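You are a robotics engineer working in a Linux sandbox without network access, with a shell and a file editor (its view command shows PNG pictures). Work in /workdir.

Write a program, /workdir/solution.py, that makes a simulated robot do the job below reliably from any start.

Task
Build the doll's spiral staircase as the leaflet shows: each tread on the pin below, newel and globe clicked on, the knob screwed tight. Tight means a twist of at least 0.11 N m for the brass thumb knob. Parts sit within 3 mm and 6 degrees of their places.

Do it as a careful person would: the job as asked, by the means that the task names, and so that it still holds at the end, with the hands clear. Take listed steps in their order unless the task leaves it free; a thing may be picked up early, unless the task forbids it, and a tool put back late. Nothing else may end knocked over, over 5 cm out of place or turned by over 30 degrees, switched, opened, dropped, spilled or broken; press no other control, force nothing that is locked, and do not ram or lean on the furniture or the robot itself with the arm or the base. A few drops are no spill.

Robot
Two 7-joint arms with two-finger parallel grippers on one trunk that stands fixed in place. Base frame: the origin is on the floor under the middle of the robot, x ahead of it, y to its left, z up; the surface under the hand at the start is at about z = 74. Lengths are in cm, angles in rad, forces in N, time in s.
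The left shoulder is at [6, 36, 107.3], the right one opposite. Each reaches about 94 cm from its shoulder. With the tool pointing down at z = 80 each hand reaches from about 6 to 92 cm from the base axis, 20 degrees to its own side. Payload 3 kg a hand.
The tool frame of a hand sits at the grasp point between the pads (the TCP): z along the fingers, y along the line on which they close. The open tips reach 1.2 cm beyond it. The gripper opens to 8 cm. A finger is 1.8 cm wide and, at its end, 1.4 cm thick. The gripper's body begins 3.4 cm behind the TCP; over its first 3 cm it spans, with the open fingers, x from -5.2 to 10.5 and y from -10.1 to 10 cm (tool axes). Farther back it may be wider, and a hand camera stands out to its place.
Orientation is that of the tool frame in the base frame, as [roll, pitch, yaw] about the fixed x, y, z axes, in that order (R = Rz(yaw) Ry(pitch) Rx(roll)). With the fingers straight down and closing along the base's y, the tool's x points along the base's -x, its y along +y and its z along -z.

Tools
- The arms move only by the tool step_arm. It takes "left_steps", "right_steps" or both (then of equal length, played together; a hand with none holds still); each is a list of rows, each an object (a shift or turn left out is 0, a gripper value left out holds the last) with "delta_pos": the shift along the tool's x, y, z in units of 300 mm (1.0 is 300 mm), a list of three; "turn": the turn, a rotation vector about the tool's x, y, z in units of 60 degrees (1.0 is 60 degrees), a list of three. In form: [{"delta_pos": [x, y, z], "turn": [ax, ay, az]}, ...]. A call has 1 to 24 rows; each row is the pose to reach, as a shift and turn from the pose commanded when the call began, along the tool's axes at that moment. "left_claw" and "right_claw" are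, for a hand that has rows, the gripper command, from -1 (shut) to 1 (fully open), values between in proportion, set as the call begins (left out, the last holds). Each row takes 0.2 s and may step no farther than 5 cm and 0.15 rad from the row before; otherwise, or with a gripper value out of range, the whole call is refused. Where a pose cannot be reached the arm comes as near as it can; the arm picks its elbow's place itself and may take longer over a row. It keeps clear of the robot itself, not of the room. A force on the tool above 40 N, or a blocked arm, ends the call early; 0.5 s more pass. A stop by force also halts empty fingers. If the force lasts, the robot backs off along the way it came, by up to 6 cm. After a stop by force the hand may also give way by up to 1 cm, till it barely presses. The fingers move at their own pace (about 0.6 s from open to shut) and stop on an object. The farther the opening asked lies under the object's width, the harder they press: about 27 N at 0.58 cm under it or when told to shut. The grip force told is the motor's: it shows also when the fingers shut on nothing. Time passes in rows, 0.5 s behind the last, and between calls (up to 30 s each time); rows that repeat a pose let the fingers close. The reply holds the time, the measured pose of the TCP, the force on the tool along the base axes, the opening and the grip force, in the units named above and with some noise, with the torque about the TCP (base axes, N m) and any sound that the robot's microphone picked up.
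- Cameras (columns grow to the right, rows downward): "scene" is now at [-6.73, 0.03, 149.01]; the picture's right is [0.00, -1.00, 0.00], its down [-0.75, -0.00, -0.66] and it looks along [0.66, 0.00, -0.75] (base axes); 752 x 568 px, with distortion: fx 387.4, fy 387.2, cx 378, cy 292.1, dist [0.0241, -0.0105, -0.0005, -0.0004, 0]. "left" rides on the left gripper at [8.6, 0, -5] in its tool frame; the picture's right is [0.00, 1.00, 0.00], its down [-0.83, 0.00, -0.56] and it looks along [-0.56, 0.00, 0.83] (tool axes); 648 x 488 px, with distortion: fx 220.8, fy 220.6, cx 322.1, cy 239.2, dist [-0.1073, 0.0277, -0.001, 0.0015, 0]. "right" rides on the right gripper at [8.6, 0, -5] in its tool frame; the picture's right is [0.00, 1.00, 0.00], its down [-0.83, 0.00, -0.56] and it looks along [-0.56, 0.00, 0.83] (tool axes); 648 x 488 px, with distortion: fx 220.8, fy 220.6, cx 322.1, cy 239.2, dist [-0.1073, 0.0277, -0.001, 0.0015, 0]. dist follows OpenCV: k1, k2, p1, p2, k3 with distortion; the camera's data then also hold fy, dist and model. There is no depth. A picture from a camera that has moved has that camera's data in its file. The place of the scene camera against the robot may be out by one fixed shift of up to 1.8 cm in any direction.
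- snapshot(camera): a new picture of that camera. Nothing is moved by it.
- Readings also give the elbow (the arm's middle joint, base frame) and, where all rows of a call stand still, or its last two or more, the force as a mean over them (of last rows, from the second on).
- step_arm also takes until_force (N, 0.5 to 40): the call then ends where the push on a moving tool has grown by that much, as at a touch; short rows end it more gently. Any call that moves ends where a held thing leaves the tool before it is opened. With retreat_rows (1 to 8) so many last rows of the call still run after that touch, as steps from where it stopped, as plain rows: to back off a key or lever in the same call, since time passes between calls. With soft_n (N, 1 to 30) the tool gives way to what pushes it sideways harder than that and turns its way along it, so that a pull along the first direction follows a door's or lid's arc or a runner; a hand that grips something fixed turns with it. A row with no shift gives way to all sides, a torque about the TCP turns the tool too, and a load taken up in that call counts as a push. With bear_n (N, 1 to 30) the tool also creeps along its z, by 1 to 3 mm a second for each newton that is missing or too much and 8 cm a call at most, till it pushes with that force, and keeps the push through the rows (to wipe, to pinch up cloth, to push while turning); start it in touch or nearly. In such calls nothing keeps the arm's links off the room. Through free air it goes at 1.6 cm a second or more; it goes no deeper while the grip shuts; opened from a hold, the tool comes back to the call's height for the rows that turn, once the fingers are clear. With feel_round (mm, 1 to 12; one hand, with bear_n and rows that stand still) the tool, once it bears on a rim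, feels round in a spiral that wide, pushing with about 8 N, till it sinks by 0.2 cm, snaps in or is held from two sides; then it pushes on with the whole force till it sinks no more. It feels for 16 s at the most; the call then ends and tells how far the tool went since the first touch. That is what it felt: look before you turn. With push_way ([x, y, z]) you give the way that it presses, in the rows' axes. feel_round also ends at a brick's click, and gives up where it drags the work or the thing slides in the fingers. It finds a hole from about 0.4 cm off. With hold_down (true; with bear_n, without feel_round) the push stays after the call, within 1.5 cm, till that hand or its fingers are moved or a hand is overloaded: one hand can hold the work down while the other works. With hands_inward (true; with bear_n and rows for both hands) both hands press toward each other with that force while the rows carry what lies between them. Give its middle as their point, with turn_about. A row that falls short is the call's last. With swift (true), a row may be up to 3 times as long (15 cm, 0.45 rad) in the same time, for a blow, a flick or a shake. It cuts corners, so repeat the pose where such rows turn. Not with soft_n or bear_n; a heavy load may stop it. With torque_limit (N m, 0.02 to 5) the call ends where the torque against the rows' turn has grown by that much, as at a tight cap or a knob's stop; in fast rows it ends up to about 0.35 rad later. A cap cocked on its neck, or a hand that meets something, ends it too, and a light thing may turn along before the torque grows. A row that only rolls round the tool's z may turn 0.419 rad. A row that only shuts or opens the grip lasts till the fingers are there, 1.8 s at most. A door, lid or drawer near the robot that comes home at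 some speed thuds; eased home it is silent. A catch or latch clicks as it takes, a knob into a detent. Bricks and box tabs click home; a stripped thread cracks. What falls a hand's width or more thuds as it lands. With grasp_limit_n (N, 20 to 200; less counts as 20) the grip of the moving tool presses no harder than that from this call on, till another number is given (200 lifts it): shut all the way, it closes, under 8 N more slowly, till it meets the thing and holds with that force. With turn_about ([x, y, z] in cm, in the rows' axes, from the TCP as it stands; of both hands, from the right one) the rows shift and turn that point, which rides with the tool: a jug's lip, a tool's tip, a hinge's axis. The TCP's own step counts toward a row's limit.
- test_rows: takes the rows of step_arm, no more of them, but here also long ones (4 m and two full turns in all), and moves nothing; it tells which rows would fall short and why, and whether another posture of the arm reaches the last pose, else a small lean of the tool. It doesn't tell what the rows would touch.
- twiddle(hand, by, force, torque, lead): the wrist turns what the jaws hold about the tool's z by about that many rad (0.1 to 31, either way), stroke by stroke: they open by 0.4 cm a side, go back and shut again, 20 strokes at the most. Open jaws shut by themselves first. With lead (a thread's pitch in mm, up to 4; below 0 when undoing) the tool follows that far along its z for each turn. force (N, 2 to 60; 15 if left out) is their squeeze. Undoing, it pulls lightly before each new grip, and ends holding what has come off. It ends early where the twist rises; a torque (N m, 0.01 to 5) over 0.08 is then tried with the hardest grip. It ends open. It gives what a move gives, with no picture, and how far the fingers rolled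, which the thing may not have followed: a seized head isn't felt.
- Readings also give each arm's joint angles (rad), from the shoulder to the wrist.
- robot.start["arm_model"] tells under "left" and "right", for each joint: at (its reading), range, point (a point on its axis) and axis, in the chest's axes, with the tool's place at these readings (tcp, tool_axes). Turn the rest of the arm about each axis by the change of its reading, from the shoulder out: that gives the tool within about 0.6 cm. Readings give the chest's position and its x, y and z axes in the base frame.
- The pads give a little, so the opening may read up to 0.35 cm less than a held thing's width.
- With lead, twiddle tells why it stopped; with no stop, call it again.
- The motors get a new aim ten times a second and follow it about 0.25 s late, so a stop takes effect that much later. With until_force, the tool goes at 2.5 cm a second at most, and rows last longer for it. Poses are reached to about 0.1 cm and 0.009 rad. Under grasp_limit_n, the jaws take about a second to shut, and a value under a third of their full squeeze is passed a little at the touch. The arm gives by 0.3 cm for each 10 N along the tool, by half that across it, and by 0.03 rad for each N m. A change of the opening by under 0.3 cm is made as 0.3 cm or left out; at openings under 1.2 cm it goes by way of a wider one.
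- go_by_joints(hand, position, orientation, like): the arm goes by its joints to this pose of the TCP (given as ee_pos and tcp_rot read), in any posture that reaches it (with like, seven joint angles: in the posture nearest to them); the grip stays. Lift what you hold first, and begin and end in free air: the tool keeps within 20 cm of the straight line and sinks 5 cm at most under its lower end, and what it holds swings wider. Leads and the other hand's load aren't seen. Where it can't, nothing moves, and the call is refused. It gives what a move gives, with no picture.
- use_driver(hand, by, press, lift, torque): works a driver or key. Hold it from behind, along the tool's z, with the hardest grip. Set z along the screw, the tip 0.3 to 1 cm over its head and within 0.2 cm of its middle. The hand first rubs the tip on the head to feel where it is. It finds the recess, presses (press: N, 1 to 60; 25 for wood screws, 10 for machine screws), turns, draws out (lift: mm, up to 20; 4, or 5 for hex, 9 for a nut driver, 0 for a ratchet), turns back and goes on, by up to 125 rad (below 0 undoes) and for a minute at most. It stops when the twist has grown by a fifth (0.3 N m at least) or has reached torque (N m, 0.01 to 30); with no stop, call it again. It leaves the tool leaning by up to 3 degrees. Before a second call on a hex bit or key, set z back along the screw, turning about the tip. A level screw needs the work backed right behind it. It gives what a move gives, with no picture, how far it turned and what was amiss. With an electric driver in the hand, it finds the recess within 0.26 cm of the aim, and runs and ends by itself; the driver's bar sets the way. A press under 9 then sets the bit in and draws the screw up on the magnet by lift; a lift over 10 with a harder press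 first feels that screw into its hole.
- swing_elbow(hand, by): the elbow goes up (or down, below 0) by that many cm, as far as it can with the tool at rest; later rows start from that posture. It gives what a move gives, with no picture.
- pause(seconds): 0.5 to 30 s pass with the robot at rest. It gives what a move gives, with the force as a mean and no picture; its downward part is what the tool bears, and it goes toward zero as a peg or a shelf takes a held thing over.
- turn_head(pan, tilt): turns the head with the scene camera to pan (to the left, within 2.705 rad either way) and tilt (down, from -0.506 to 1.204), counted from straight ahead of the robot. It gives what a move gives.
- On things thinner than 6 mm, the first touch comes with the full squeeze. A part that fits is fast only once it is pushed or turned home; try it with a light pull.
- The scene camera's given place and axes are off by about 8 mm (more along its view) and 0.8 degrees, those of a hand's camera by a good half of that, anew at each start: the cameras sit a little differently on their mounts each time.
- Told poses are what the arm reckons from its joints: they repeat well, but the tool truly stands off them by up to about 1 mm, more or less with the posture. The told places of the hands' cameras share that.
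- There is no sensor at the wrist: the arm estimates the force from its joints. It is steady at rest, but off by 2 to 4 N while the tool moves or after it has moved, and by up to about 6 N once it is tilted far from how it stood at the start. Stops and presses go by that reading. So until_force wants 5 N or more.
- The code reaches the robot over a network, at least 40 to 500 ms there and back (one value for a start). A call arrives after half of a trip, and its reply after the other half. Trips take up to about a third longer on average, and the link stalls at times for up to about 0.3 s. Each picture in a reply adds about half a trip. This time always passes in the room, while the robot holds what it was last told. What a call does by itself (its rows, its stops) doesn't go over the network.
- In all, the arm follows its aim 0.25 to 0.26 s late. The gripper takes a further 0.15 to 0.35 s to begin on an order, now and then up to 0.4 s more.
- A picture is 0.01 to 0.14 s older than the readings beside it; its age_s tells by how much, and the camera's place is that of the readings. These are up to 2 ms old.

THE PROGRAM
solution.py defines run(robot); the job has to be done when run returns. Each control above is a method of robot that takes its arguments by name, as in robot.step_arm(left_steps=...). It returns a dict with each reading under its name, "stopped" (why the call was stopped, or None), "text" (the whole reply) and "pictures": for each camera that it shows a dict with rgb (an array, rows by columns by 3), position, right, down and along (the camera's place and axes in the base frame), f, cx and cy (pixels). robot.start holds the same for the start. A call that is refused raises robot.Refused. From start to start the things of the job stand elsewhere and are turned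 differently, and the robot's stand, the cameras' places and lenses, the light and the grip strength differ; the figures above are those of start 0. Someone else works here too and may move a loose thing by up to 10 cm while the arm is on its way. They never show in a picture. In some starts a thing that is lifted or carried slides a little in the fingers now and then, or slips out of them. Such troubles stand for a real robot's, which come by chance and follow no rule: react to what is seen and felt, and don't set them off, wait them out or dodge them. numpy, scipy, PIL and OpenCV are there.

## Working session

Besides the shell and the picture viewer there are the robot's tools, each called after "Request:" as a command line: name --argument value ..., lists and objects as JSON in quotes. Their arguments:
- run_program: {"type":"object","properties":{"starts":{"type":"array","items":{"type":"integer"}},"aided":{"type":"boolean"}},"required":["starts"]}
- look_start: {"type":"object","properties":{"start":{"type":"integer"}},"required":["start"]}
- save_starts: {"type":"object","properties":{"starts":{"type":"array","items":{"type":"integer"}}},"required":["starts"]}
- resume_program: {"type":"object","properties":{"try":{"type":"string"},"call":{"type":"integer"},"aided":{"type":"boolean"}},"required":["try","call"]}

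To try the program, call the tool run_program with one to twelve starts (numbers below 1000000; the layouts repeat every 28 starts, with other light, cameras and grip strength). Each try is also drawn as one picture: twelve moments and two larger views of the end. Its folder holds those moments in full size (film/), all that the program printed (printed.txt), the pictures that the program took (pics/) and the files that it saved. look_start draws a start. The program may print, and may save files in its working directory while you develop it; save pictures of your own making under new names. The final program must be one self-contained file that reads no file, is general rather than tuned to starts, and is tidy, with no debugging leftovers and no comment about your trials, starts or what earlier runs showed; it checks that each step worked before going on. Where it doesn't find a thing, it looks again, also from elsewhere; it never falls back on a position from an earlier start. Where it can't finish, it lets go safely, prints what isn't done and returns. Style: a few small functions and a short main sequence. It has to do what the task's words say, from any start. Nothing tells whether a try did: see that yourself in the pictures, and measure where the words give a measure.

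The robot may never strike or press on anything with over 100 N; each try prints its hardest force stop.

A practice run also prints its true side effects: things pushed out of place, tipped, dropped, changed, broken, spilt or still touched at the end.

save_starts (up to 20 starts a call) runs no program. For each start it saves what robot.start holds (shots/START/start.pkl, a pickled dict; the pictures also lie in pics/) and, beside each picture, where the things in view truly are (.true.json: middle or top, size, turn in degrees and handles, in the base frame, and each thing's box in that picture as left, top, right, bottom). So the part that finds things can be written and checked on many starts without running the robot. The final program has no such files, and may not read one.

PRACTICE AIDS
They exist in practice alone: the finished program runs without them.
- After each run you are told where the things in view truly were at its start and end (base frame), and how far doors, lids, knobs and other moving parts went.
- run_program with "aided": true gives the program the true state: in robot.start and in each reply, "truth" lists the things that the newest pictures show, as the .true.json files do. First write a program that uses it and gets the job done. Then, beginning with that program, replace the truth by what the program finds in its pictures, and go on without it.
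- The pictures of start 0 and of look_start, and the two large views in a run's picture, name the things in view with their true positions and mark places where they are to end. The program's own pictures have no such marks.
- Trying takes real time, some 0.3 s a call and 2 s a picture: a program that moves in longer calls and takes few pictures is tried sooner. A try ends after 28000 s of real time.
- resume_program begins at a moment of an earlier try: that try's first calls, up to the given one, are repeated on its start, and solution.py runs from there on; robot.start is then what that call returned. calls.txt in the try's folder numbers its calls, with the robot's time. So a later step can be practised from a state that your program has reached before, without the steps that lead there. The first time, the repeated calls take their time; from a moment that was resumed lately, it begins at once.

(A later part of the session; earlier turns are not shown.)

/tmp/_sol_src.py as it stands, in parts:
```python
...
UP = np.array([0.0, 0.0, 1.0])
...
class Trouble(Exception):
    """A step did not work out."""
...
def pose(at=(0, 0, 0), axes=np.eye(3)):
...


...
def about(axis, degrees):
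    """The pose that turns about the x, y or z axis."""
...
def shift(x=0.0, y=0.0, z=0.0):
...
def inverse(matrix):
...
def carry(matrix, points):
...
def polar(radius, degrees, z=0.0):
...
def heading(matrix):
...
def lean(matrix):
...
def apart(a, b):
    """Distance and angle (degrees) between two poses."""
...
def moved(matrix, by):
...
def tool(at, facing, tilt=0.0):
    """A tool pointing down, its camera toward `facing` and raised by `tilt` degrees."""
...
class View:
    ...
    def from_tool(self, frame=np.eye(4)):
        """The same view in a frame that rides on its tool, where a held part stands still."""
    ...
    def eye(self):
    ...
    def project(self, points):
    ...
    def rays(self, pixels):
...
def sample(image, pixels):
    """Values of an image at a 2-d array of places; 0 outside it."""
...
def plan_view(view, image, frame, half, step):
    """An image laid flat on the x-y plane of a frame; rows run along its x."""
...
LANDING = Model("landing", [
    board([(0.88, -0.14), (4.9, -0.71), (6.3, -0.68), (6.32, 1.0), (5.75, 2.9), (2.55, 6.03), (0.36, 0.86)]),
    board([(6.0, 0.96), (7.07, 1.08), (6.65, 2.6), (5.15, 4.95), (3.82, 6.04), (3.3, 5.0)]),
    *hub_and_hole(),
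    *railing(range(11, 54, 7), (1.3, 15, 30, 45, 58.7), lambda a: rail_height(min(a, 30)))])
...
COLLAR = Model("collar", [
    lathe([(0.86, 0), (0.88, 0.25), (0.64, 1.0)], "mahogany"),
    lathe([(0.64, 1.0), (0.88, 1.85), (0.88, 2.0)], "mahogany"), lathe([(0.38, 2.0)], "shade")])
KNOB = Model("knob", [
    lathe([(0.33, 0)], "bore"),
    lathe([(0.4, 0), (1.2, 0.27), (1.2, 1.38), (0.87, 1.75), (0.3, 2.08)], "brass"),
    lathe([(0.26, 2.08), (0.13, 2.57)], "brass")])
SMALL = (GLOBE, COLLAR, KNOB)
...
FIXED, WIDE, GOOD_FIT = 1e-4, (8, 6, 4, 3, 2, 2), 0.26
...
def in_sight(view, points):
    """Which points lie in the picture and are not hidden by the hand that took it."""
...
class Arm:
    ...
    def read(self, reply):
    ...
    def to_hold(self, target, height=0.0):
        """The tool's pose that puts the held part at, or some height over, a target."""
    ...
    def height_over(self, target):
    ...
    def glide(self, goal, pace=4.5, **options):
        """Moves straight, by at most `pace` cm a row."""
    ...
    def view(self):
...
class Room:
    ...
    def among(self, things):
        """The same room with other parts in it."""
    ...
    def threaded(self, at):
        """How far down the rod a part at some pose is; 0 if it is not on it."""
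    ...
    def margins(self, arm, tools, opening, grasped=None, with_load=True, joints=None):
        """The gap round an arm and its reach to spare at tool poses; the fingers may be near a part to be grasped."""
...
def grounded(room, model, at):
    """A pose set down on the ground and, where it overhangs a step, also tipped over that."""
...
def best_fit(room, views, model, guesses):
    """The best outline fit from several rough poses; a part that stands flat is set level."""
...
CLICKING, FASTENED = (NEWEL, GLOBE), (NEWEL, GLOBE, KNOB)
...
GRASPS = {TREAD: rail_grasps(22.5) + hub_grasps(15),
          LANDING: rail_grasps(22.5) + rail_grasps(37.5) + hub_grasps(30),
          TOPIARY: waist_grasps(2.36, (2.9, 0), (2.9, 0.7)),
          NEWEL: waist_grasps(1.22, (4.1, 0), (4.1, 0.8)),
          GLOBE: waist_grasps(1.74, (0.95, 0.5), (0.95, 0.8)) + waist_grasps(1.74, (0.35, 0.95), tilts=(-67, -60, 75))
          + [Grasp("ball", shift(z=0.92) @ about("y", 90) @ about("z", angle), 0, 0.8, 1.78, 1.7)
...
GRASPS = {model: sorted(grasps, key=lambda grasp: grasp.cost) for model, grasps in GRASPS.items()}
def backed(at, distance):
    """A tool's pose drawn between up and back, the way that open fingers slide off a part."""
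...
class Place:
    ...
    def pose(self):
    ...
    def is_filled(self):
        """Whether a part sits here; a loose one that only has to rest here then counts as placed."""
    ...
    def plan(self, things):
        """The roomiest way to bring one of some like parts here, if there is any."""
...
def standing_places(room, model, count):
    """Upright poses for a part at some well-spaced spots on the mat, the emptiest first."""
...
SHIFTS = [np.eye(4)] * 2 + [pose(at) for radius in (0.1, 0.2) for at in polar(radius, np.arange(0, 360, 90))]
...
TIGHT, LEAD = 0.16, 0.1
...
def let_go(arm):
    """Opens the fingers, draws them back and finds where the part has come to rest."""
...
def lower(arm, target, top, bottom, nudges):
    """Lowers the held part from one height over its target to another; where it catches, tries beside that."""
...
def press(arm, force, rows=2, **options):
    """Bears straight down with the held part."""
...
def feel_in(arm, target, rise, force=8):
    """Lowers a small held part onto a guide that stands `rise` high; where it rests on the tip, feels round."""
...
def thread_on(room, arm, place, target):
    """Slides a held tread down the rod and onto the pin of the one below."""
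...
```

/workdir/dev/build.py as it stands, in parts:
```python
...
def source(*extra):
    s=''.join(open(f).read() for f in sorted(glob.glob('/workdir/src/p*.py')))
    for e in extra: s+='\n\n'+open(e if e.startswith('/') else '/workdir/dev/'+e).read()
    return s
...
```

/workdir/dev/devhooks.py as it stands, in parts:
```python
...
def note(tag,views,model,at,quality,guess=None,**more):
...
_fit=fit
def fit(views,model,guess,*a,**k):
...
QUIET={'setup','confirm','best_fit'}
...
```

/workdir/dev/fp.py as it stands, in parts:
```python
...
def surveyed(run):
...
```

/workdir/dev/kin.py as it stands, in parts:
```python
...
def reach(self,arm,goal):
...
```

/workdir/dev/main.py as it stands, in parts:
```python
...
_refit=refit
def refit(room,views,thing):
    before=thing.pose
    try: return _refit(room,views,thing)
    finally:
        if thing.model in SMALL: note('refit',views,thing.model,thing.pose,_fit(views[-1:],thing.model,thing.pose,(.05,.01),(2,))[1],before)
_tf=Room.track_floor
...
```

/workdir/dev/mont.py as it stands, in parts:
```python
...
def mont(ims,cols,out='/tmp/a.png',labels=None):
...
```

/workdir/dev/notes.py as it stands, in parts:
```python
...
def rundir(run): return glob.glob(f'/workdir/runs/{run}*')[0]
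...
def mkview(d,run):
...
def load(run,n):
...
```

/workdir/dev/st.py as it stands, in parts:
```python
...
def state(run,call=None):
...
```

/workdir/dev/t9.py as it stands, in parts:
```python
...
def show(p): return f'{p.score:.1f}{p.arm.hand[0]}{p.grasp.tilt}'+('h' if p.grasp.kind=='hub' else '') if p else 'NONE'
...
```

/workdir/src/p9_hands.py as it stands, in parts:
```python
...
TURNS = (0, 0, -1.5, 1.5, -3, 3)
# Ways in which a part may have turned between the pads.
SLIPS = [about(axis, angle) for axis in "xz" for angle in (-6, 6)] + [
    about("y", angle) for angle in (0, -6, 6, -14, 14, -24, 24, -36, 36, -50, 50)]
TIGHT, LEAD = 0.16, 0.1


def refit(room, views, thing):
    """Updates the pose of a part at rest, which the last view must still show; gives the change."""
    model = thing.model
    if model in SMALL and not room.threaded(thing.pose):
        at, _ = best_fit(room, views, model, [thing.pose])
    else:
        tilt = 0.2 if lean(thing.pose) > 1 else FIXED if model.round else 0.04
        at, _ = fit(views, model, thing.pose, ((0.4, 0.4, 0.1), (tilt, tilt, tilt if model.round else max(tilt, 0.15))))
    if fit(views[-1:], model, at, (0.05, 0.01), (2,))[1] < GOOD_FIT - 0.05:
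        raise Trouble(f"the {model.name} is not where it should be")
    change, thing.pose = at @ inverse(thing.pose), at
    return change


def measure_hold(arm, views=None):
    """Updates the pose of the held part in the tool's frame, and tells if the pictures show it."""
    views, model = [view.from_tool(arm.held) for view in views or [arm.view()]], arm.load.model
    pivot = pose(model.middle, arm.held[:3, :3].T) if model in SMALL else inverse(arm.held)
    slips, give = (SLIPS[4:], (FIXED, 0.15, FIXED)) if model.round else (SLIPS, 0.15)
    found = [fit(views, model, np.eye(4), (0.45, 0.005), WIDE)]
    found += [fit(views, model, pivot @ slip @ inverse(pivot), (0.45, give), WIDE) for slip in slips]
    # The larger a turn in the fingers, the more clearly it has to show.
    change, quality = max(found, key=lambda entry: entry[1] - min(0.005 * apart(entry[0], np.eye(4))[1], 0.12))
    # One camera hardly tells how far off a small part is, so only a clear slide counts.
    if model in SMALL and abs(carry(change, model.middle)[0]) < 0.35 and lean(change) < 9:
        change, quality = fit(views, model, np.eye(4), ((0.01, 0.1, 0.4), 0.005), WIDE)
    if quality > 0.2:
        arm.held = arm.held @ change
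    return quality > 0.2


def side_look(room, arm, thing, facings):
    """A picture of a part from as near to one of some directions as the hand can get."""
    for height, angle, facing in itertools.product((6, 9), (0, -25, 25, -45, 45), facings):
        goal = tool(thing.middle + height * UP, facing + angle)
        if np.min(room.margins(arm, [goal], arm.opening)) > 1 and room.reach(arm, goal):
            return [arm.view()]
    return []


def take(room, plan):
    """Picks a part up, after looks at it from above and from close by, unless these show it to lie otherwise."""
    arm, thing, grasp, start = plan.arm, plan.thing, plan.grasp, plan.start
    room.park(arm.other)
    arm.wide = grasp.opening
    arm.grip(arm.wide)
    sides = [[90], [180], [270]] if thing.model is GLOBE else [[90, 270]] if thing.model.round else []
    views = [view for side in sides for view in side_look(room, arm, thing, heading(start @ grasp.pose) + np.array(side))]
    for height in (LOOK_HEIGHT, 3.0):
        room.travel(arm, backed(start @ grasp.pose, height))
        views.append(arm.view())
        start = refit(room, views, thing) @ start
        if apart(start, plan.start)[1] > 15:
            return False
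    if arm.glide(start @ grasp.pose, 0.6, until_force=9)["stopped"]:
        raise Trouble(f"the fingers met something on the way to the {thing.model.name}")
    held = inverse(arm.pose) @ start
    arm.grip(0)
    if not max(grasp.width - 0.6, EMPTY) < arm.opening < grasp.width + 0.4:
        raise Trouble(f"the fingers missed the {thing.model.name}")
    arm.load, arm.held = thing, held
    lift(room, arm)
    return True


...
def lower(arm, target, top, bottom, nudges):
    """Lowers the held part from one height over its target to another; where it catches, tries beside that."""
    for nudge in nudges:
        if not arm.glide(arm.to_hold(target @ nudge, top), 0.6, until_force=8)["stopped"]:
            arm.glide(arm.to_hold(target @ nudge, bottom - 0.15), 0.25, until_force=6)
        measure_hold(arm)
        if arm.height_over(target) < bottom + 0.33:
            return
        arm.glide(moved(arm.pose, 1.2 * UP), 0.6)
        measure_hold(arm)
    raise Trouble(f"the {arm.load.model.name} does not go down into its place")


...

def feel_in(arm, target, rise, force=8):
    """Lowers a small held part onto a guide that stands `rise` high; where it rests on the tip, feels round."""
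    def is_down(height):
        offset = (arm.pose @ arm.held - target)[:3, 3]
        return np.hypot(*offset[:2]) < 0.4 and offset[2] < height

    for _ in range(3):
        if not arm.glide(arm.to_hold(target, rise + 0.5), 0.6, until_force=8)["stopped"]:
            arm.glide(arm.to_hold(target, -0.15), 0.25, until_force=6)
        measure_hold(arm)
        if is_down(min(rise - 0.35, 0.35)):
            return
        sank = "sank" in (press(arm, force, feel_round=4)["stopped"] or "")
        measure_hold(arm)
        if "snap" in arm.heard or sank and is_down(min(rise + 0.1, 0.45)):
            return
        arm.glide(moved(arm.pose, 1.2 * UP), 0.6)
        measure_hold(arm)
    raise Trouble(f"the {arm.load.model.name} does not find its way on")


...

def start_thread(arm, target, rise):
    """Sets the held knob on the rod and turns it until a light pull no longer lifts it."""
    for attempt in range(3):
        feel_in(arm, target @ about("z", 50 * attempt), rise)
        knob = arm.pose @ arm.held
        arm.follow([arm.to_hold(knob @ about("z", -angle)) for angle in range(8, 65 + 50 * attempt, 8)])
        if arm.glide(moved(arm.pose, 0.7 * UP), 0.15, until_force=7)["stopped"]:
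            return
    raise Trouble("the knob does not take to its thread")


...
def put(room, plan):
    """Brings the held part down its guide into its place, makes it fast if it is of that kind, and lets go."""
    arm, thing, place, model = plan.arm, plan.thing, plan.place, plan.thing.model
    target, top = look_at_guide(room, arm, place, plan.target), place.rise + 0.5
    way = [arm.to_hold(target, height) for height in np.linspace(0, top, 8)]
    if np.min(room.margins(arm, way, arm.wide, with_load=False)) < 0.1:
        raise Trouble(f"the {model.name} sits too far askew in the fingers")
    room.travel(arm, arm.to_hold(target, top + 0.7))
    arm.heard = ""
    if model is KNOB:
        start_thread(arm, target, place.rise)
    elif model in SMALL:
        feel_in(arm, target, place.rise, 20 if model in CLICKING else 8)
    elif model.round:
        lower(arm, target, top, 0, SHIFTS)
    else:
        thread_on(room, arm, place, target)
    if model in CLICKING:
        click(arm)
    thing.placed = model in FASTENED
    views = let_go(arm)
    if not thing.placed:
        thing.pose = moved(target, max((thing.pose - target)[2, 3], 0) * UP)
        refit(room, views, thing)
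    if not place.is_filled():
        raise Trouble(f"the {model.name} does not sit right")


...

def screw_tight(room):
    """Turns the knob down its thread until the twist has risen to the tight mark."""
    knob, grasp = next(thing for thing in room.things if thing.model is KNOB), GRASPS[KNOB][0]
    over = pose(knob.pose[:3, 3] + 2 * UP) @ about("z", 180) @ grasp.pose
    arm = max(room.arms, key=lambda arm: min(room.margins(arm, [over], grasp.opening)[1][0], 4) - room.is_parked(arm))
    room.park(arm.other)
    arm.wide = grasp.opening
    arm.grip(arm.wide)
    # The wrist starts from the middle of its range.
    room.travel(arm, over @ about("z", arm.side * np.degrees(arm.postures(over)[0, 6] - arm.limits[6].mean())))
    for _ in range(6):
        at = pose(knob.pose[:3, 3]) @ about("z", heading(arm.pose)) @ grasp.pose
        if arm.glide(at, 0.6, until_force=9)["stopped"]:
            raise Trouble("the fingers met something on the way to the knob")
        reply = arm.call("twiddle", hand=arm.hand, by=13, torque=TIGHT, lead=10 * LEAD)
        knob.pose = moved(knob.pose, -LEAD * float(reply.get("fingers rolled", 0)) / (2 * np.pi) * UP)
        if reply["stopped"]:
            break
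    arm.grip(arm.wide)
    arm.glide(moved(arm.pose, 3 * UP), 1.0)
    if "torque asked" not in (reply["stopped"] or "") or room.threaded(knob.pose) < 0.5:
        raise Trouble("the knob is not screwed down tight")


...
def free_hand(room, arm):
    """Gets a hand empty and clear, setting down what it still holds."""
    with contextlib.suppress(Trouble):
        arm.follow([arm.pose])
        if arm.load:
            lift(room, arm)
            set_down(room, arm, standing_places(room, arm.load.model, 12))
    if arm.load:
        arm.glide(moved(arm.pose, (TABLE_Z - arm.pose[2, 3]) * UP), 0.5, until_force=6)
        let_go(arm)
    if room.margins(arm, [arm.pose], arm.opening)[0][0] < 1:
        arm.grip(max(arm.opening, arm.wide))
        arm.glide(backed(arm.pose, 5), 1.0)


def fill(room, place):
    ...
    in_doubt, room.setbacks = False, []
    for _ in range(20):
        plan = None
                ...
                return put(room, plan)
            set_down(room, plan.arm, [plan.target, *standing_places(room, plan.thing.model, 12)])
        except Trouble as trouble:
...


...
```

```bash
cd /workdir; cat > dev/ed.py <<'E'
def sub(f,a,b):
    f='/workdir/src/'+f+'.py';s=open(f).read();assert s.count(a)==1,(f,a,s.count(a));open(f,'w').write(s.replace(a,b))
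def between(f,a,b,new):
    f='/workdir/src/'+f+'.py';s=open(f).read();i=s.index(a);j=s.index(b,i);open(f,'w').write(s[:i]+new+s[j:])
E
python - <<'E'
import sys;sys.path.insert(0,'dev')
from ed import *
between('p9_hands','# Ways in which a part may have turned','def side_look','''TIGHT, LEAD = 0.16, 0.1


def refit(views, thing):
    """Updates the pose of a part at rest, which the last view must still show."""
    model = thing.model
    tilt = 0.2 if lean(thing.pose) > 1 else FIXED if model.round else 0.04
    spin = tilt if model.round else max(tilt, 0.15)
    at, _ = fit(views, model, thing.pose, ((0.4, 0.4, 0.1), (tilt, tilt, spin)))
    if fit(views[-1:], model, at, (0.05, 0.01), (2,))[1] < GOOD_FIT - 0.05:
        raise Trouble(f"the {model.name} is not where it should be")
    thing.pose = at


def slips(arm):
    """Ways in which the held part may have moved between the pads: a rough change, its slack, and a handicap."""
    def turned(axis, angles):
        return [inverse(arm.held) @ about(axis, angle) @ arm.held for angle in angles]

    model, swung = arm.load.model, turned("y", (0, -6, 6, -14, 14, -24, 24, -36, 36, -50, 50))
    if not model.round:
        rocked = turned("x", (-6, 6)) + turned("z", (-6, 6))
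        return [(np.eye(4), (0.45, 0.005), 0)] + [(at, (0.45, 0.15), 0) for at in rocked + swung]
    # One camera hardly tells how far off a turned part is, so only a change that shows clearly counts.
    rock = (FIXED if model in SMALL else 0.03, FIXED, FIXED)
    slid = [(shift(z=z), ((0.01, 0.1, 0.4), rock), 0.07 + 0.1 * abs(z)) for z in (-0.8, -0.4, 0, 0.4, 0.8)]
    tipped = [(at, (0.25, (0.03, 0.15, FIXED)), 0.18) for at in swung if model not in SMALL]
    return [(np.eye(4), ((0.01, 0.1, 0.02), rock), 0)] + slid + tipped


def measure_hold(arm, views=None):
    """Updates the pose of the held part in the tool's frame, and tells if the pictures show it."""
    views, found = [view.from_tool(arm.held) for view in views or [arm.view()]], []
    for guess, slack, handicap in slips(arm):
        change, quality = fit(views, arm.load.model, guess, slack, WIDE)
        found.append((quality - handicap - min(0.005 * apart(change, np.eye(4))[1], 0.12), change, quality))
    _, change, quality = max(found, key=lambda entry: entry[0])
    if quality > 0.2:
        arm.held = arm.held @ change
    return quality > 0.2


''')
sub('p9_hands','''        start = refit(room, views, thing) @ start
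''','''        before = thing.pose
        if thing.model in SMALL and not room.threaded(before):
            thing.pose, _ = best_fit(room, views, thing.model, [before])
        refit(views, thing)
        start = thing.pose @ inverse(before) @ start
''')
sub('p9_hands','if arm.height_over(target) < bottom + 0.33:','if arm.height_over(target) < bottom + min(0.33, (top - bottom) / 4):')
between('p9_hands','def feel_in','def start_thread','''def feel_in(arm, target, rise):
    """Lowers a small held part onto the rod, which stands `rise` high; where it rests on the tip, feels round."""
    def is_down(height):
        offset = (arm.pose @ arm.held - target)[:3, 3]
        return np.hypot(*offset[:2]) < 0.4 and offset[2] < height

    for _ in range(3):
        if not arm.glide(arm.to_hold(target, rise + 0.5), 0.6, until_force=8)["stopped"]:
            arm.glide(arm.to_hold(target, -0.15), 0.25, until_force=6)
        measure_hold(arm)
        if is_down(min(rise - 0.35, 0.35)):
            return
        sank = "sank" in (press(arm, 8, feel_round=4)["stopped"] or "")
        measure_hold(arm)
        if sank and is_down(min(rise + 0.1, 0.45)):
            return
        arm.glide(moved(arm.pose, 1.2 * UP), 0.6)
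        measure_hold(arm)
    raise Trouble(f"the {arm.load.model.name} does not find its way on")


def click(arm):
    """Pushes the held part straight down, and tells if it has snapped on."""
    for force in (15, 26, 30):
        if "snap" not in arm.heard:
            press(arm, force, 8)
    return "snap" in arm.heard


''')
between('p9_hands','''    elif model in SMALL:
        feel_in''','def screw_tight','''    elif model is COLLAR:
        feel_in(arm, target, place.rise)
    elif model.round:
        lower(arm, target, top, 0, SHIFTS)
    else:
        thread_on(room, arm, place, target)
    # A part that is held from the side is only set on its pin; it is taken again from above for the click.
    thing.placed = model is KNOB or model in CLICKING and lean(arm.pose) > 140 and click(arm)
    views = let_go(arm)
    if not thing.placed:
        thing.pose = moved(target, max((thing.pose - target)[2, 3], 0) * UP)
        refit(views, thing)
    if not place.is_filled():
        raise Trouble(f"the {model.name} does not sit right yet")


def set_down(room, arm, *wanted):
    """Puts the held part on the mat: where it is wanted, else upright on a free spot, else as it hangs."""
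    model = arm.load.model
    upright = standing_places(room, model, 12)
    hanging = (next(grounded(room, model, at @ tool(model.middle, 0) @ arm.held)) for at in upright)
    for target in itertools.chain(wanted, upright, hanging):
        roomy = np.min(room.margins(arm, [arm.to_hold(target, 0.5)], arm.wide, with_load=False)) > 0.2
        if roomy and room.reach(arm, arm.to_hold(target, 2.0)):
            measure_hold(arm)
            arm.glide(arm.to_hold(target, -0.3), 0.25, until_force=6)
            thing, views = arm.load, let_go(arm)
            thing.pose = target
            return refit(views, thing)
    raise Trouble(f"no room to set the {model.name} down")


''')
sub('p9_hands','set_down(room, arm, standing_places(room, arm.load.model, 12))','set_down(room, arm)')
sub('p9_hands','set_down(room, plan.arm, [plan.target, *standing_places(room, plan.thing.model, 12)])','set_down(room, plan.arm, plan.target)')
s=open('dev/devhooks.py').read()
s=s.replace("def refit(room,views,thing):","def refit(views,thing):").replace("return _refit(room,views,thing)","return _refit(views,thing)")
s=s.replace("""    before=thing.pose
    try: return _refit(views,thing)
    finally:
        if thing.model in SMALL: note('refit',views,thing.model,thing.pose,_fit(views[-1:],thing.model,thing.pose,(.05,.01),(2,))[1],before)""","""    before=thing.pose
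    try: return _refit(views,thing)
    finally: note('refit',views,thing.model,thing.pose,_fit(views[-1:],thing.model,thing.pose,(.05,.01),(2,))[1],before)
QUIET|={'refit'}""")
open('dev/devhooks.py','w').write(s)
E
grep -n "refit(" src/*.py dev/kin.py dev/t9.py; cat > /tmp/l1.py <<'E'
import sys;sys.path.insert(0,'/workdir/dev')
from st import *
room=state('032_start73',569)
lan=[t for t in room.things if t.model is LANDING][0]
print(lan.pose.round(2),heading(lan.pose),'floor',room.floor[:3,3])
print('hub',carry(lan.pose,[0,0,0]),'rail',[carry(lan.pose,polar(7,a,7)).round(1) for a in (0,22,37,60)])
arm=room.arms[1];others=room.among(t for t in room.things if t is not lan)
for g in GRASPS[LANDING]:
    t=lan.pose@g.pose
    gap,sp=others.margins(arm,[backed(t,h) for h in (0,3,7)],g.opening,lan)
    if sp.min()>-1.5: print(g.kind,g.tilt,t[:3,3].round(1),'z',t[:3,2].round(2),'x',t[:3,0].round(2),'gap',gap.round(1),'spare',sp.round(1))
E
OMP_NUM_THREADS=1 python /tmp/l1.py
```

```text
src/p9_hands.py:9:def refit(views, thing):
src/p9_hands.py:71:        refit(views, thing)
src/p9_hands.py:222:        refit(views, thing)
src/p9_hands.py:239:            return refit(views, thing)
[[ -0.97   0.15   0.17  90.61]
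 [ -0.15  -0.99  -0.   -38.06]
 [  0.17  -0.03   0.99  74.18]
 [  0.     0.     0.     1.  ]] -171.2684068315082 floor [75.428 -8.088 76.399]
hub [ 90.606 -38.063  74.181] rail [array([ 85. , -39.1,  82.2]), array([ 85.8, -41.7,  82.1]), array([ 87. , -43.1,  81.9]), array([ 89.3, -44.6,  81.5])]
rail 30 [ 85.9 -41.6  81.9] z [ 0.11 -0.42 -0.9 ] x [ 0.52 -0.74  0.41] gap [-0.7 -1.3 -0. ] spare [2.4 2.5 2.4]
rail 30 [ 87.1 -43.1  82.1] z [ 0.21 -0.34 -0.92] x [ 0.7  -0.6   0.39] gap [-0.8  0.1  0.4] spare [3.2 3.5 3.8]
rail 45 [ 85.9 -41.6  81.9] z [ 0.24 -0.6  -0.76] x [ 0.48 -0.61  0.63] gap [-1.  -1.3 -0.4] spare [4.  4.3 4.6]
rail 45 [ 87.1 -43.1  82.1] z [ 0.38 -0.49 -0.78] x [ 0.62 -0.49  0.61] gap [-1.1  0.2  0.7] spare [5.4 6.  6.7]
rail 55 [ 85.9 -41.6  81.9] z [ 0.32 -0.7  -0.64] x [ 0.43 -0.49  0.76] gap [-1.1 -1.3 -0.2] spare [4.6 5.1 5.5]
rail 55 [ 87.1 -43.1  82.1] z [ 0.49 -0.57 -0.67] x [ 0.54 -0.4   0.74] gap [-1.1 -0.3  1.4] spare [6.1 6.8 7.7]
rail 65 [ 85.9 -41.6  81.9] z [ 0.39 -0.77 -0.5 ] x [ 0.37 -0.37  0.86] gap [-1.1 -1.4  0.2] spare [4.9 5.5 6.1]
rail 65 [ 87.1 -43.1  82.1] z [ 0.57 -0.63 -0.53] x [ 0.45 -0.3   0.84] gap [-1.1 -0.1  1.9] spare [6.2 7.2 8.3]
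rail -30 [ 85.9 -41.6  81.9] z [ 0.11 -0.42 -0.9 ] x [-0.52  0.74 -0.41] gap [-0.7 -1.3 -0. ] spare [2.4 2.5 2.4]
rail -30 [ 87.1 -43.1  82.1] z [ 0.21 -0.34 -0.92] x [-0.7   0.6  -0.39] gap [-0.8  0.1  0.4] spare [3.2 3.5 3.8]
rail -45 [ 85.9 -41.6  81.9] z [ 0.24 -0.6  -0.76] x [-0.48  0.61 -0.63] gap [-1.  -1.3 -0.4] spare [4.  4.3 4.6]
rail -45 [ 87.1 -43.1  82.1] z [ 0.38 -0.49 -0.78] x [-0.62  0.49 -0.61] gap [-1.1  0.2  0.7] spare [5.4 6.  6.7]
rail -55 [ 85.9 -41.6  81.9] z [ 0.32 -0.7  -0.64] x [-0.43  0.49 -0.76] gap [-1.1 -1.3 -0.2] spare [4.1 4.3 4.6]
rail -55 [ 87.1 -43.1  82.1] z [ 0.49 -0.57 -0.67] x [-0.54  0.4  -0.74] gap [-1.1 -0.3  1.4] spare [6.1 6.3 6.6]
hub -60 [ 90.4 -38.4  75.6] z [ 0.58  0.54 -0.6 ] x [-0.53 -0.31 -0.79] gap [-5.3 -2.5  1.8] spare [2.1 3.1 4.3]
hub -40 [ 90.6 -38.3  75.8] z [ 0.37  0.4  -0.84] x [-0.7  -0.48 -0.53] gap [-1.9  0.   2.2] spare [0.6 1.3 2.1]
hub 40 [ 90.6 -38.3  75.8] z [ 0.37  0.4  -0.84] x [0.7  0.48 0.53] gap [-1.9 -0.1  0.7] spare [-1.  -0.8 -0.6]
hub 60 [ 90.4 -38.4  75.6] z [ 0.58  0.54 -0.6 ] x [0.53 0.31 0.79] gap [-2.7  0.   1.8] spare [2.1 3.1 4.3]
hub 25 [ 90.7 -38.1  76.1] z [ 0.26  0.07 -0.96] x [0.95 0.13 0.27] gap [-0.8 -0.7  0.9] spare [-1.5  0.5  1.3]
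hub -25 [ 90.7 -38.1  76.1] z [ 0.26  0.07 -0.96] x [-0.95 -0.13 -0.27] gap [-0.8 -0.7  0.9] spare [-1.5  0.5  1.3]
hub 45 [ 90.5 -37.9  76. ] z [ 0.53 -0.26 -0.81] x [ 0.77 -0.26  0.59] gap [-4.4 -2.8 -0.7] spare [3.1 4.2 5.6]
hub 45 [ 90.5 -38.1  76. ] z [ 0.57  0.11 -0.81] x [0.81 0.1  0.58] gap [-0.7  0.   1.1] spare [-0.5 -0.7 -0.9]
```

View /workdir/runs/032_start73/film.png

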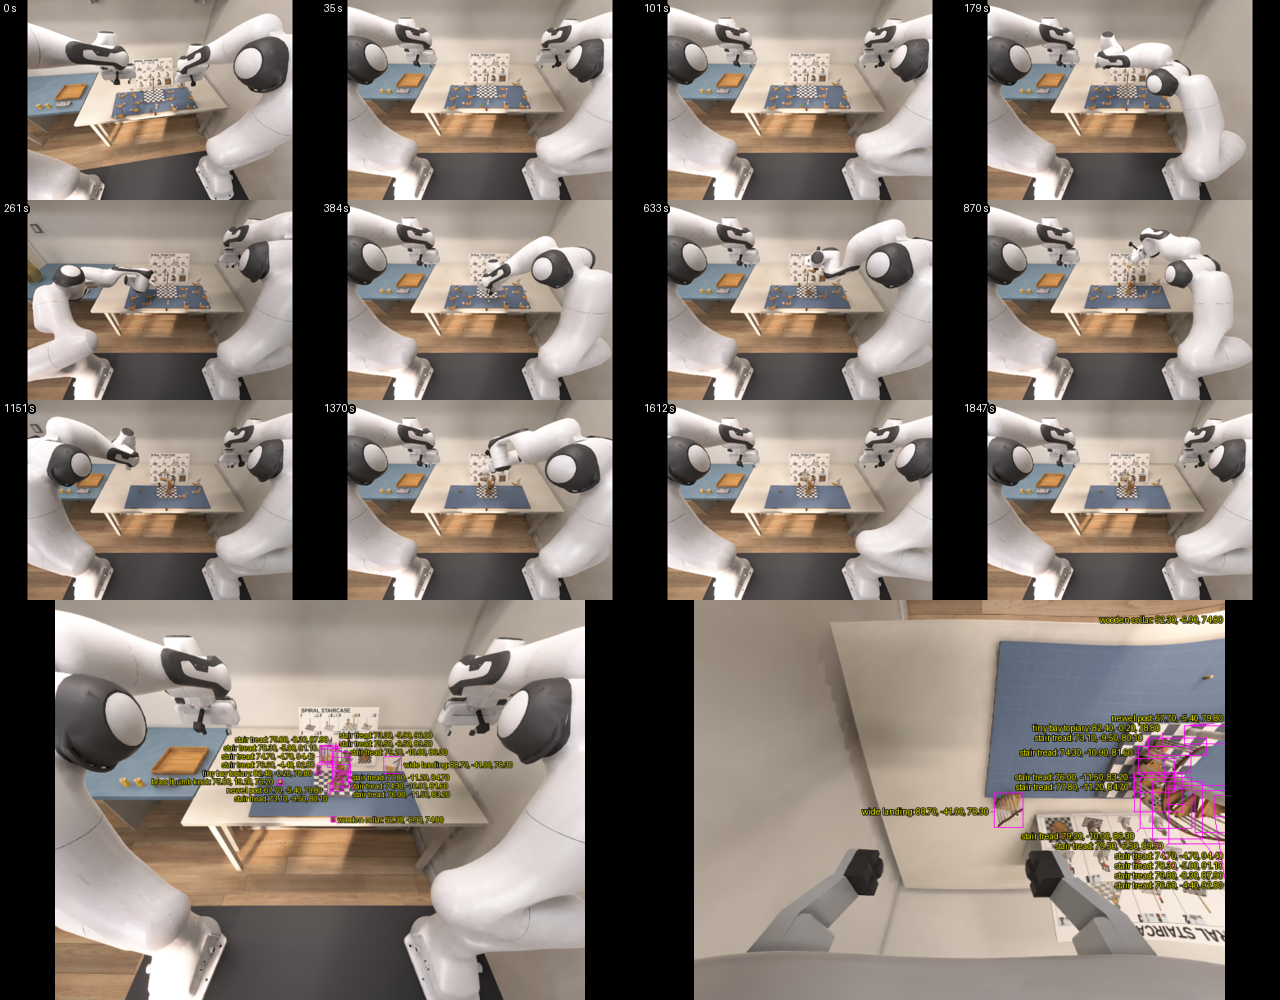

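```bash
cd /workdir; cat dev/fp.py | head -14; cat > /tmp/l2.py <<'E'
import sys;sys.path.insert(0,'/workdir/dev')
from st import *
ims=[]
for run in ('032_start73','032_start86'):
    ds,(floor,m)=pickle.load(open(rundir(run)+'/views.pkl','rb'))
    vs=[mkview(d,run) for d in ds]
    def P(y,z): return carry(floor,[12.5+.42*z,y,z])
    for side in (-1,1):
        c=P(26*side,6)
        good=sorted([v for v in vs if in_sight(v,np.array([c,P(26*side,-2)])).all()],key=lambda v:np.linalg.norm(v.eye-c))
        for v in good[:1]+good[3:4]:
            im=np.uint8(v.rgb).copy()
            for y in (22,24,26):
                pts=v.project(np.array([P(y*side,z) for z in np.linspace(-2.3,27.5,40)]))
                for p in pts: cv2.circle(im,(int(p[0]+.5),int(p[1]+.5)),1,(255,0,0) if y==26 else (0,160,0),-1)
            p=v.project(c[None])[0].astype(int);x,y=np.clip(p[0],120,528),np.clip(p[1],120,368)
            ims.append(cv2.resize(im[y-120:y+120,x-120:x+120][::-1,::-1],(480,480),interpolation=cv2.INTER_CUBIC))
mont(ims,4)
E
OMP_NUM_THREADS=1 python /tmp/l2.py
```

```text
"""find_parts on the recorded survey: python fp.py RUN..."""
import sys;sys.path.insert(0,'/workdir/dev')
from st import *
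def pics(run):
    P=sorted((f for f in glob.glob(rundir(run)+'/pics/*.png') if '/000_' not in f),key=lambda f:int(f.split('/')[-1].split('_')[0]))
    return [f for f in P if 'scene' not in f]
def surveyed(run):
    D,(floor,m)=pickle.load(open(rundir(run)+'/views.pkl','rb'));room=state(run,-1);V=[]
    for d,f in zip(D,pics(run)):
        assert d['hand'] in f
        V.append(mkview(dict(d,rgb=cv2.imread(f)[...,::-1],cast=room.arms[HANDS.index(d['hand'])].cast),run).correct(m[d['hand']]))
    return room,V
if __name__=='__main__':
  import sol
```

View /tmp/a.png

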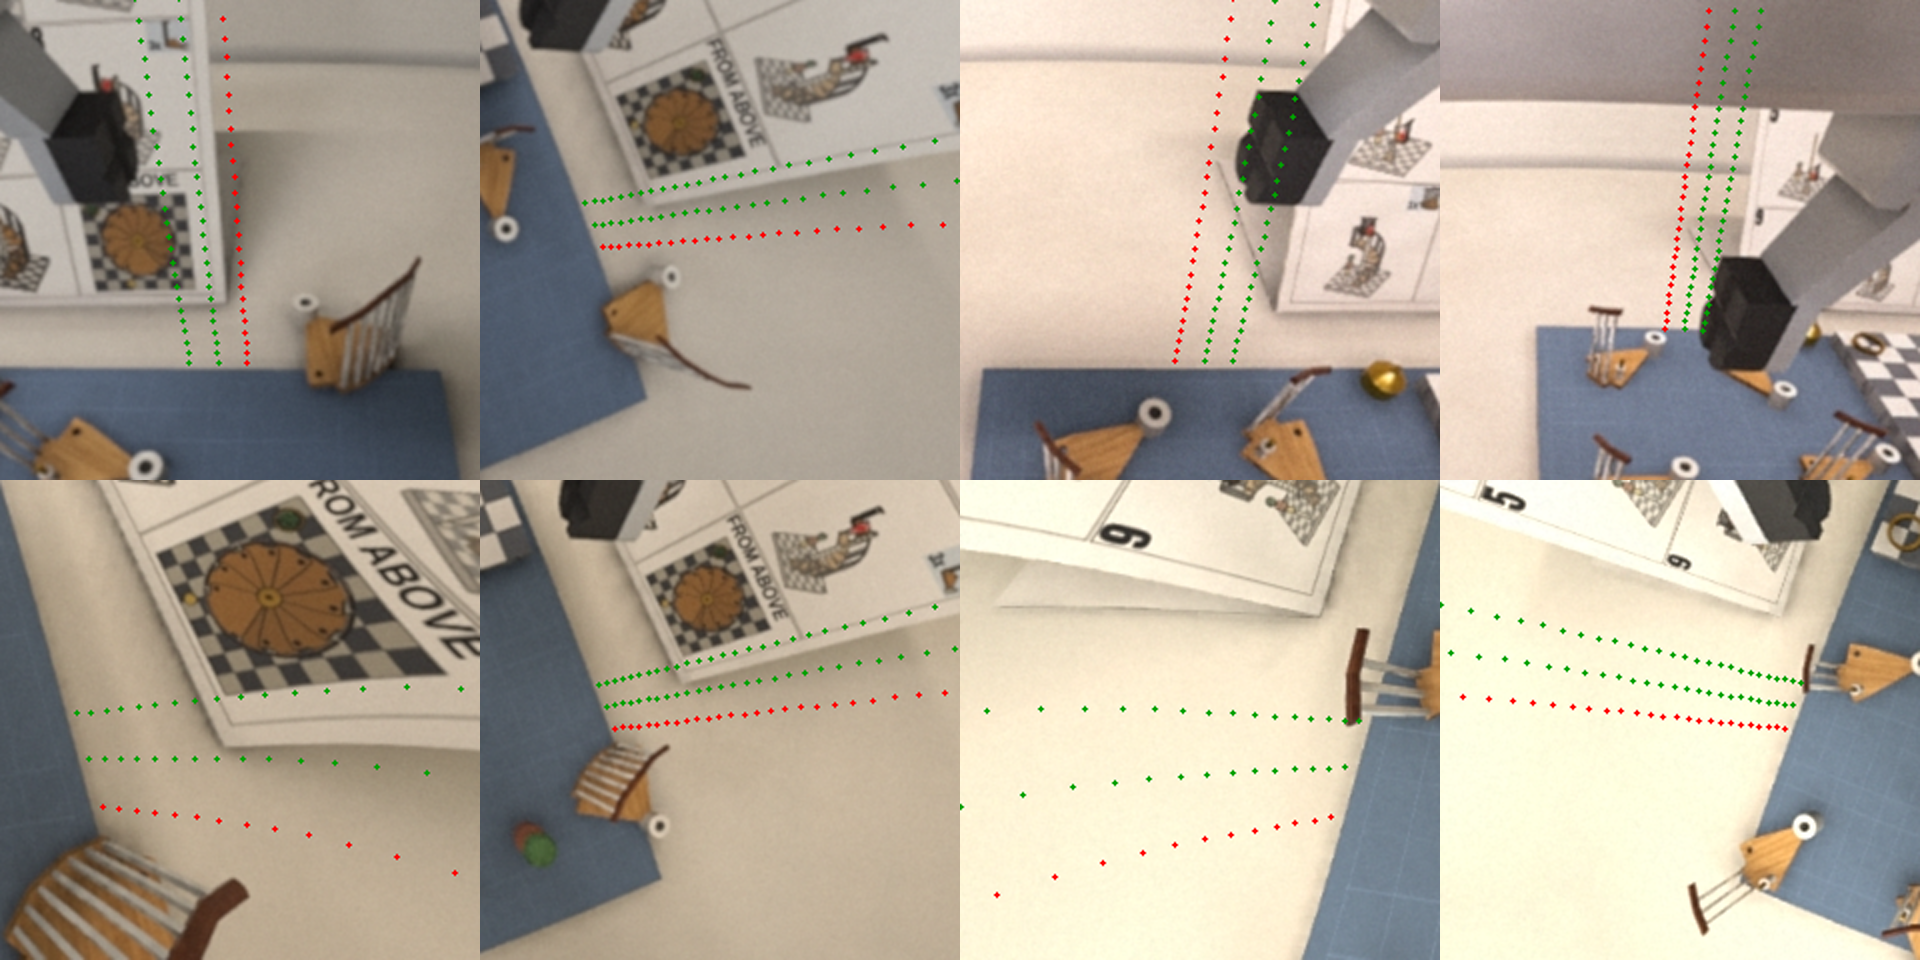

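```bash
cd /workdir; python - <<'E'
import json,glob,collections
names=collections.Counter()
for f in glob.glob('shots/*/pics/*.true.json'):
    d=json.load(open(f));d=d if isinstance(d,list) else d.get('things',d)
    for t in d: names[t['name']]+=1
print(names)
E
grep -n FLOORS dev/t9.py | head -3; cat dev/t9.py
```

```text
Counter({'stair tread': 924, 'wide landing': 84, 'wooden collar': 84, 'tiny bay topiary': 84, 'brass thumb knob': 84, 'newel post': 84})
4:FLOORS=[(65.4,2),(60.4,2),(65.4,2),(55.4,7),(70.4,-8),(70.4,-3),(65.4,-13),(75.4,2),(60.4,-3),(55.4,-8),(60.4,2),(70.4,-8),(75.4,-8),(75.4,-3),(75.4,-3),(65.4,2),(65.4,-8),(75.4,-8),(70.4,-8),(65.4,2),(75.4,-13),(75.4,-8),(70.4,7),(55.4,2),(75.4,-3),(70.4,-8),(65.4,2),(55.4,7)]
11:    room.floor=shift(*FLOORS[s%28],76.3)
import sys;sys.path.insert(0,'/workdir/dev')
from data import *
class R: pass
FLOORS=[(65.4,2),(60.4,2),(65.4,2),(55.4,7),(70.4,-8),(70.4,-3),(65.4,-13),(75.4,2),(60.4,-3),(55.4,-8),(60.4,2),(70.4,-8),(75.4,-8),(75.4,-3),(75.4,-3),(65.4,2),(65.4,-8),(75.4,-8),(70.4,-8),(65.4,2),(75.4,-13),(75.4,-8),(70.4,7),(55.4,2),(75.4,-3),(70.4,-8),(65.4,2),(55.4,7)]
def mkroom(s):
    r=R();r.start=pickle.load(open(f'/workdir/shots/{s}/start.pkl','rb'));room=Room(r)
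    T={}
    for f in glob.glob(f'/workdir/shots/{s}/pics/*.true.json'):
        for t in json.load(open(f))['things']: T[(t['name'],tuple(t['centre']))]=t
    T=[t for t in T.values() if t['name'] in MODELS]
    room.floor=shift(*FLOORS[s%28],76.3)
    room.things=[Thing(MODELS[t['name']],true_pose(t)) for t in T]
    for t in room.things:
        if t.model.round: t.pose[:3,:3]=np.eye(3)
    for t in room.things: t.pose[2,3]=room.level(t.cloud[t.model.cloud[:,2]<.1]).max()
    for a in room.arms:a.pose=room.parking(a)
    room.pegs=np.reshape([t.pose[:3,3] for t in room.things if t.model is NEWEL],(-1,3))
    return room
def show(p): return f'{p.score:.1f}{p.arm.hand[0]}{p.grasp.tilt}'+('h' if p.grasp.kind=='hub' else '') if p else 'NONE'
def do(room,place,name):
    if not place.loose(): room.things.append(Thing(place.model,place.pose,True));return ''
    o=name+':'
    for _ in range(6):
        try: p=choose(room,place)
        except Trouble:
            t=place.loose()[0];t.pose=place.pose;t.placed=True;return o+'NONE'
        p.thing.pose=p.target
        if p.place is place: p.thing.placed=True;return o+show(p)
        o+='('+p.thing.model.name[:3]+show(p)+')'
    return o+'LOOP'
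if __name__=='__main__':
  for s in map(int,sys.argv[1:]):
    room=mkroom(s);t0=time.time();out=[];room.finished=[Thing(p.model,p.pose) for p in places(room)]
    for n,place in zip('top new glo 0 1 2 3 4 5 6 7 8 9 10 11 col knob'.split(),places(room)): out.append(do(room,place,n))
    print(s,room.floor[:2,3],' '.join(out),round(time.time()-t0),flush=True)
```

```bash
cd /workdir; cat > /tmp/l3.py <<'E'
import sys;sys.path.insert(0,'/workdir/dev')
from fp import *
rows=[];L=[]
for run in sorted(glob.glob('/workdir/runs/03[12]_*')):
    run=run.split('/')[-1]
    room,V=surveyed(run)
    x,y=np.meshgrid(np.arange(22,8,-.1),np.arange(32,-32,-.1),indexing='ij')
    P=carry(room.floor,np.stack([x,y,0*x-2.3],-1));best=np.zeros(x.shape);im=np.zeros((*x.shape,3))
    for v in V:
        w=in_sight(v,P)/np.sum((P-v.eye)**2,-1)*(v.eye[0]<room.floor[0,3]+8)
        s=sample(v.rgb,v.project(P));m=w>best;im[m]=s[m];best=np.maximum(best,w)
    im=np.uint8(im)
    for yy in (-26,-22,22,26): im[::4,int((32-yy)*10)]=(255,0,0)
    for xx in (11.5,14): im[int((22-xx)*10),::4]=(0,0,255)
    cv2.putText(im,run[-2:]+' %.0f %.0f'%tuple(room.floor[:2,3]),(2,14),0,.5,(255,0,0),1);rows.append(im)
rows+=[0*rows[0]]*(-len(rows)%3)
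cv2.imwrite('/tmp/a.png',np.vstack([np.hstack(rows[i:i+3]) for i in range(0,len(rows),3)])[...,::-1])
E
OMP_NUM_THREADS=1 python /tmp/l3.py
```

```text
(no output)
```

View /tmp/a.png

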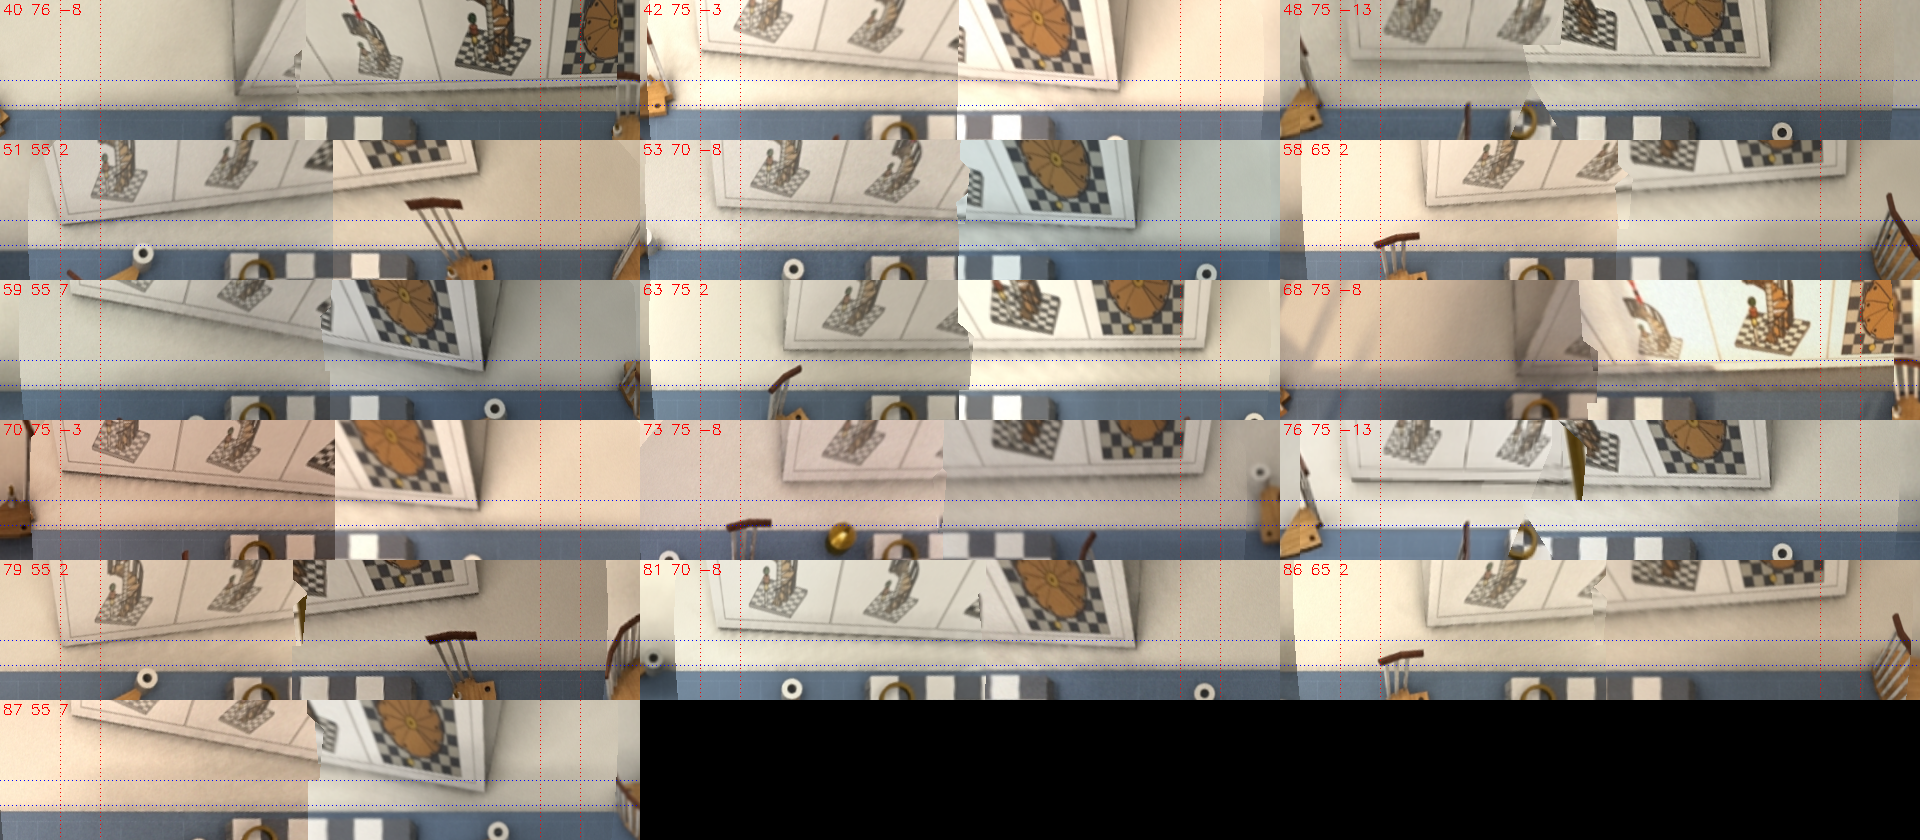

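```bash
cd /workdir; cat > /tmp/l4.py <<'E'
import sys;sys.path.insert(0,'/workdir/dev')
from fp import *
from scipy.optimize import minimize
def unhidden(view):
    rows, cols = view.rgb.shape[:2]
    coarse = np.mgrid[4:cols:8, 4:rows:8].T
    clear = in_sight(view, view.eye + 30 * view.rays(coarse)).reshape(coarse.shape[:2])
    return cv2.resize(cv2.erode(np.float32(clear), None), (cols, rows))
def prep(v):
    g=np.log(v.rgb.mean(2)+20)
    return np.tanh(5*(cv2.GaussianBlur(g,(0,0),1.5)-cv2.GaussianBlur(g,(0,0),5)))*unhidden(v)
rows=[]
for run in sys.argv[1:]:
    room,V=surveyed(run);t0=time.time();C=[prep(v) for v in V]
    def face(x,yaw,ln=23): return room.floor@shift(x,0,-2.3)@about('z',yaw)@about('y',ln-90)@shift(x=14)
    def agree(x,yaw,ln=23):
        F=np.array([plan_view(v,c,face(x,yaw,ln),(13,36),.5) for v,c in zip(V,C)])
        return (F.sum(0)**2-(F**2).sum(0)).sum()
    G=[(agree(x,yaw),x,yaw) for x in np.arange(11,21,.7) for yaw in range(-14,15,2)]
    s,x,yaw=max(G);t1=time.time()-t0
    r=minimize(lambda p:-agree(*p),[x,yaw,23],method='Nelder-Mead',options=dict(xatol=.05,fatol=5,initial_simplex=np.array([x,yaw,23])+np.r_[np.zeros((1,3)),np.diag([.4,1,2])]))
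    print(run,round(s),round(np.median([g[0] for g in G])),round(x,1),yaw,'->',round(-r.fun),r.x.round(1),'%.1fs'%t1,flush=True)
    U=[unhidden(v) for v in V];f=face(*r.x)
    W=np.array([plan_view(v,u,f,(18,36),.1)/np.sum((v.eye-f[:3,3])**2)**2 for v,u in zip(V,U)])
    I=np.array([plan_view(v,v.smooth,f,(18,36),.1) for v in V])
    im=np.uint8(np.clip((I*W[...,None]).sum(0)/(W.sum(0)[...,None]+1e-12),0,255))[::-1,::-1].copy()
    im[::4,::50]=(255,0,0);im[20::50,::4]=(255,0,0);rows.append(im)
rows+=[0*rows[0]]*(-len(rows)%2)
cv2.imwrite('/tmp/a.png',np.vstack([np.hstack(rows[i:i+2]) for i in range(0,len(rows),2)])[...,::-1])
E
OMP_NUM_THREADS=1 python /tmp/l4.py 032_start73 032_start68 032_start87 032_start79 032_start76 032_start86
```

```text
032_start73 15090 4989 16.6 0 -> 17828 [15.6  1.  29.8] 2.0s
032_start68 11462 2712 13.1 0 -> 16286 [11.3  2.7 33.3] 2.1s
032_start87 15857 3645 15.9 -10 -> 20027 [ 15.3 -10.5  30. ] 2.2s
032_start79 13751 3859 16.6 6 -> 17289 [16.   6.9 30.2] 2.0s
032_start76 15305 4641 15.9 -2 -> 18274 [14.9 -1.4 30.7] 1.9s
032_start86 17440 5096 16.6 4 -> 21103 [16.1  4.1 29.8] 2.6s
```

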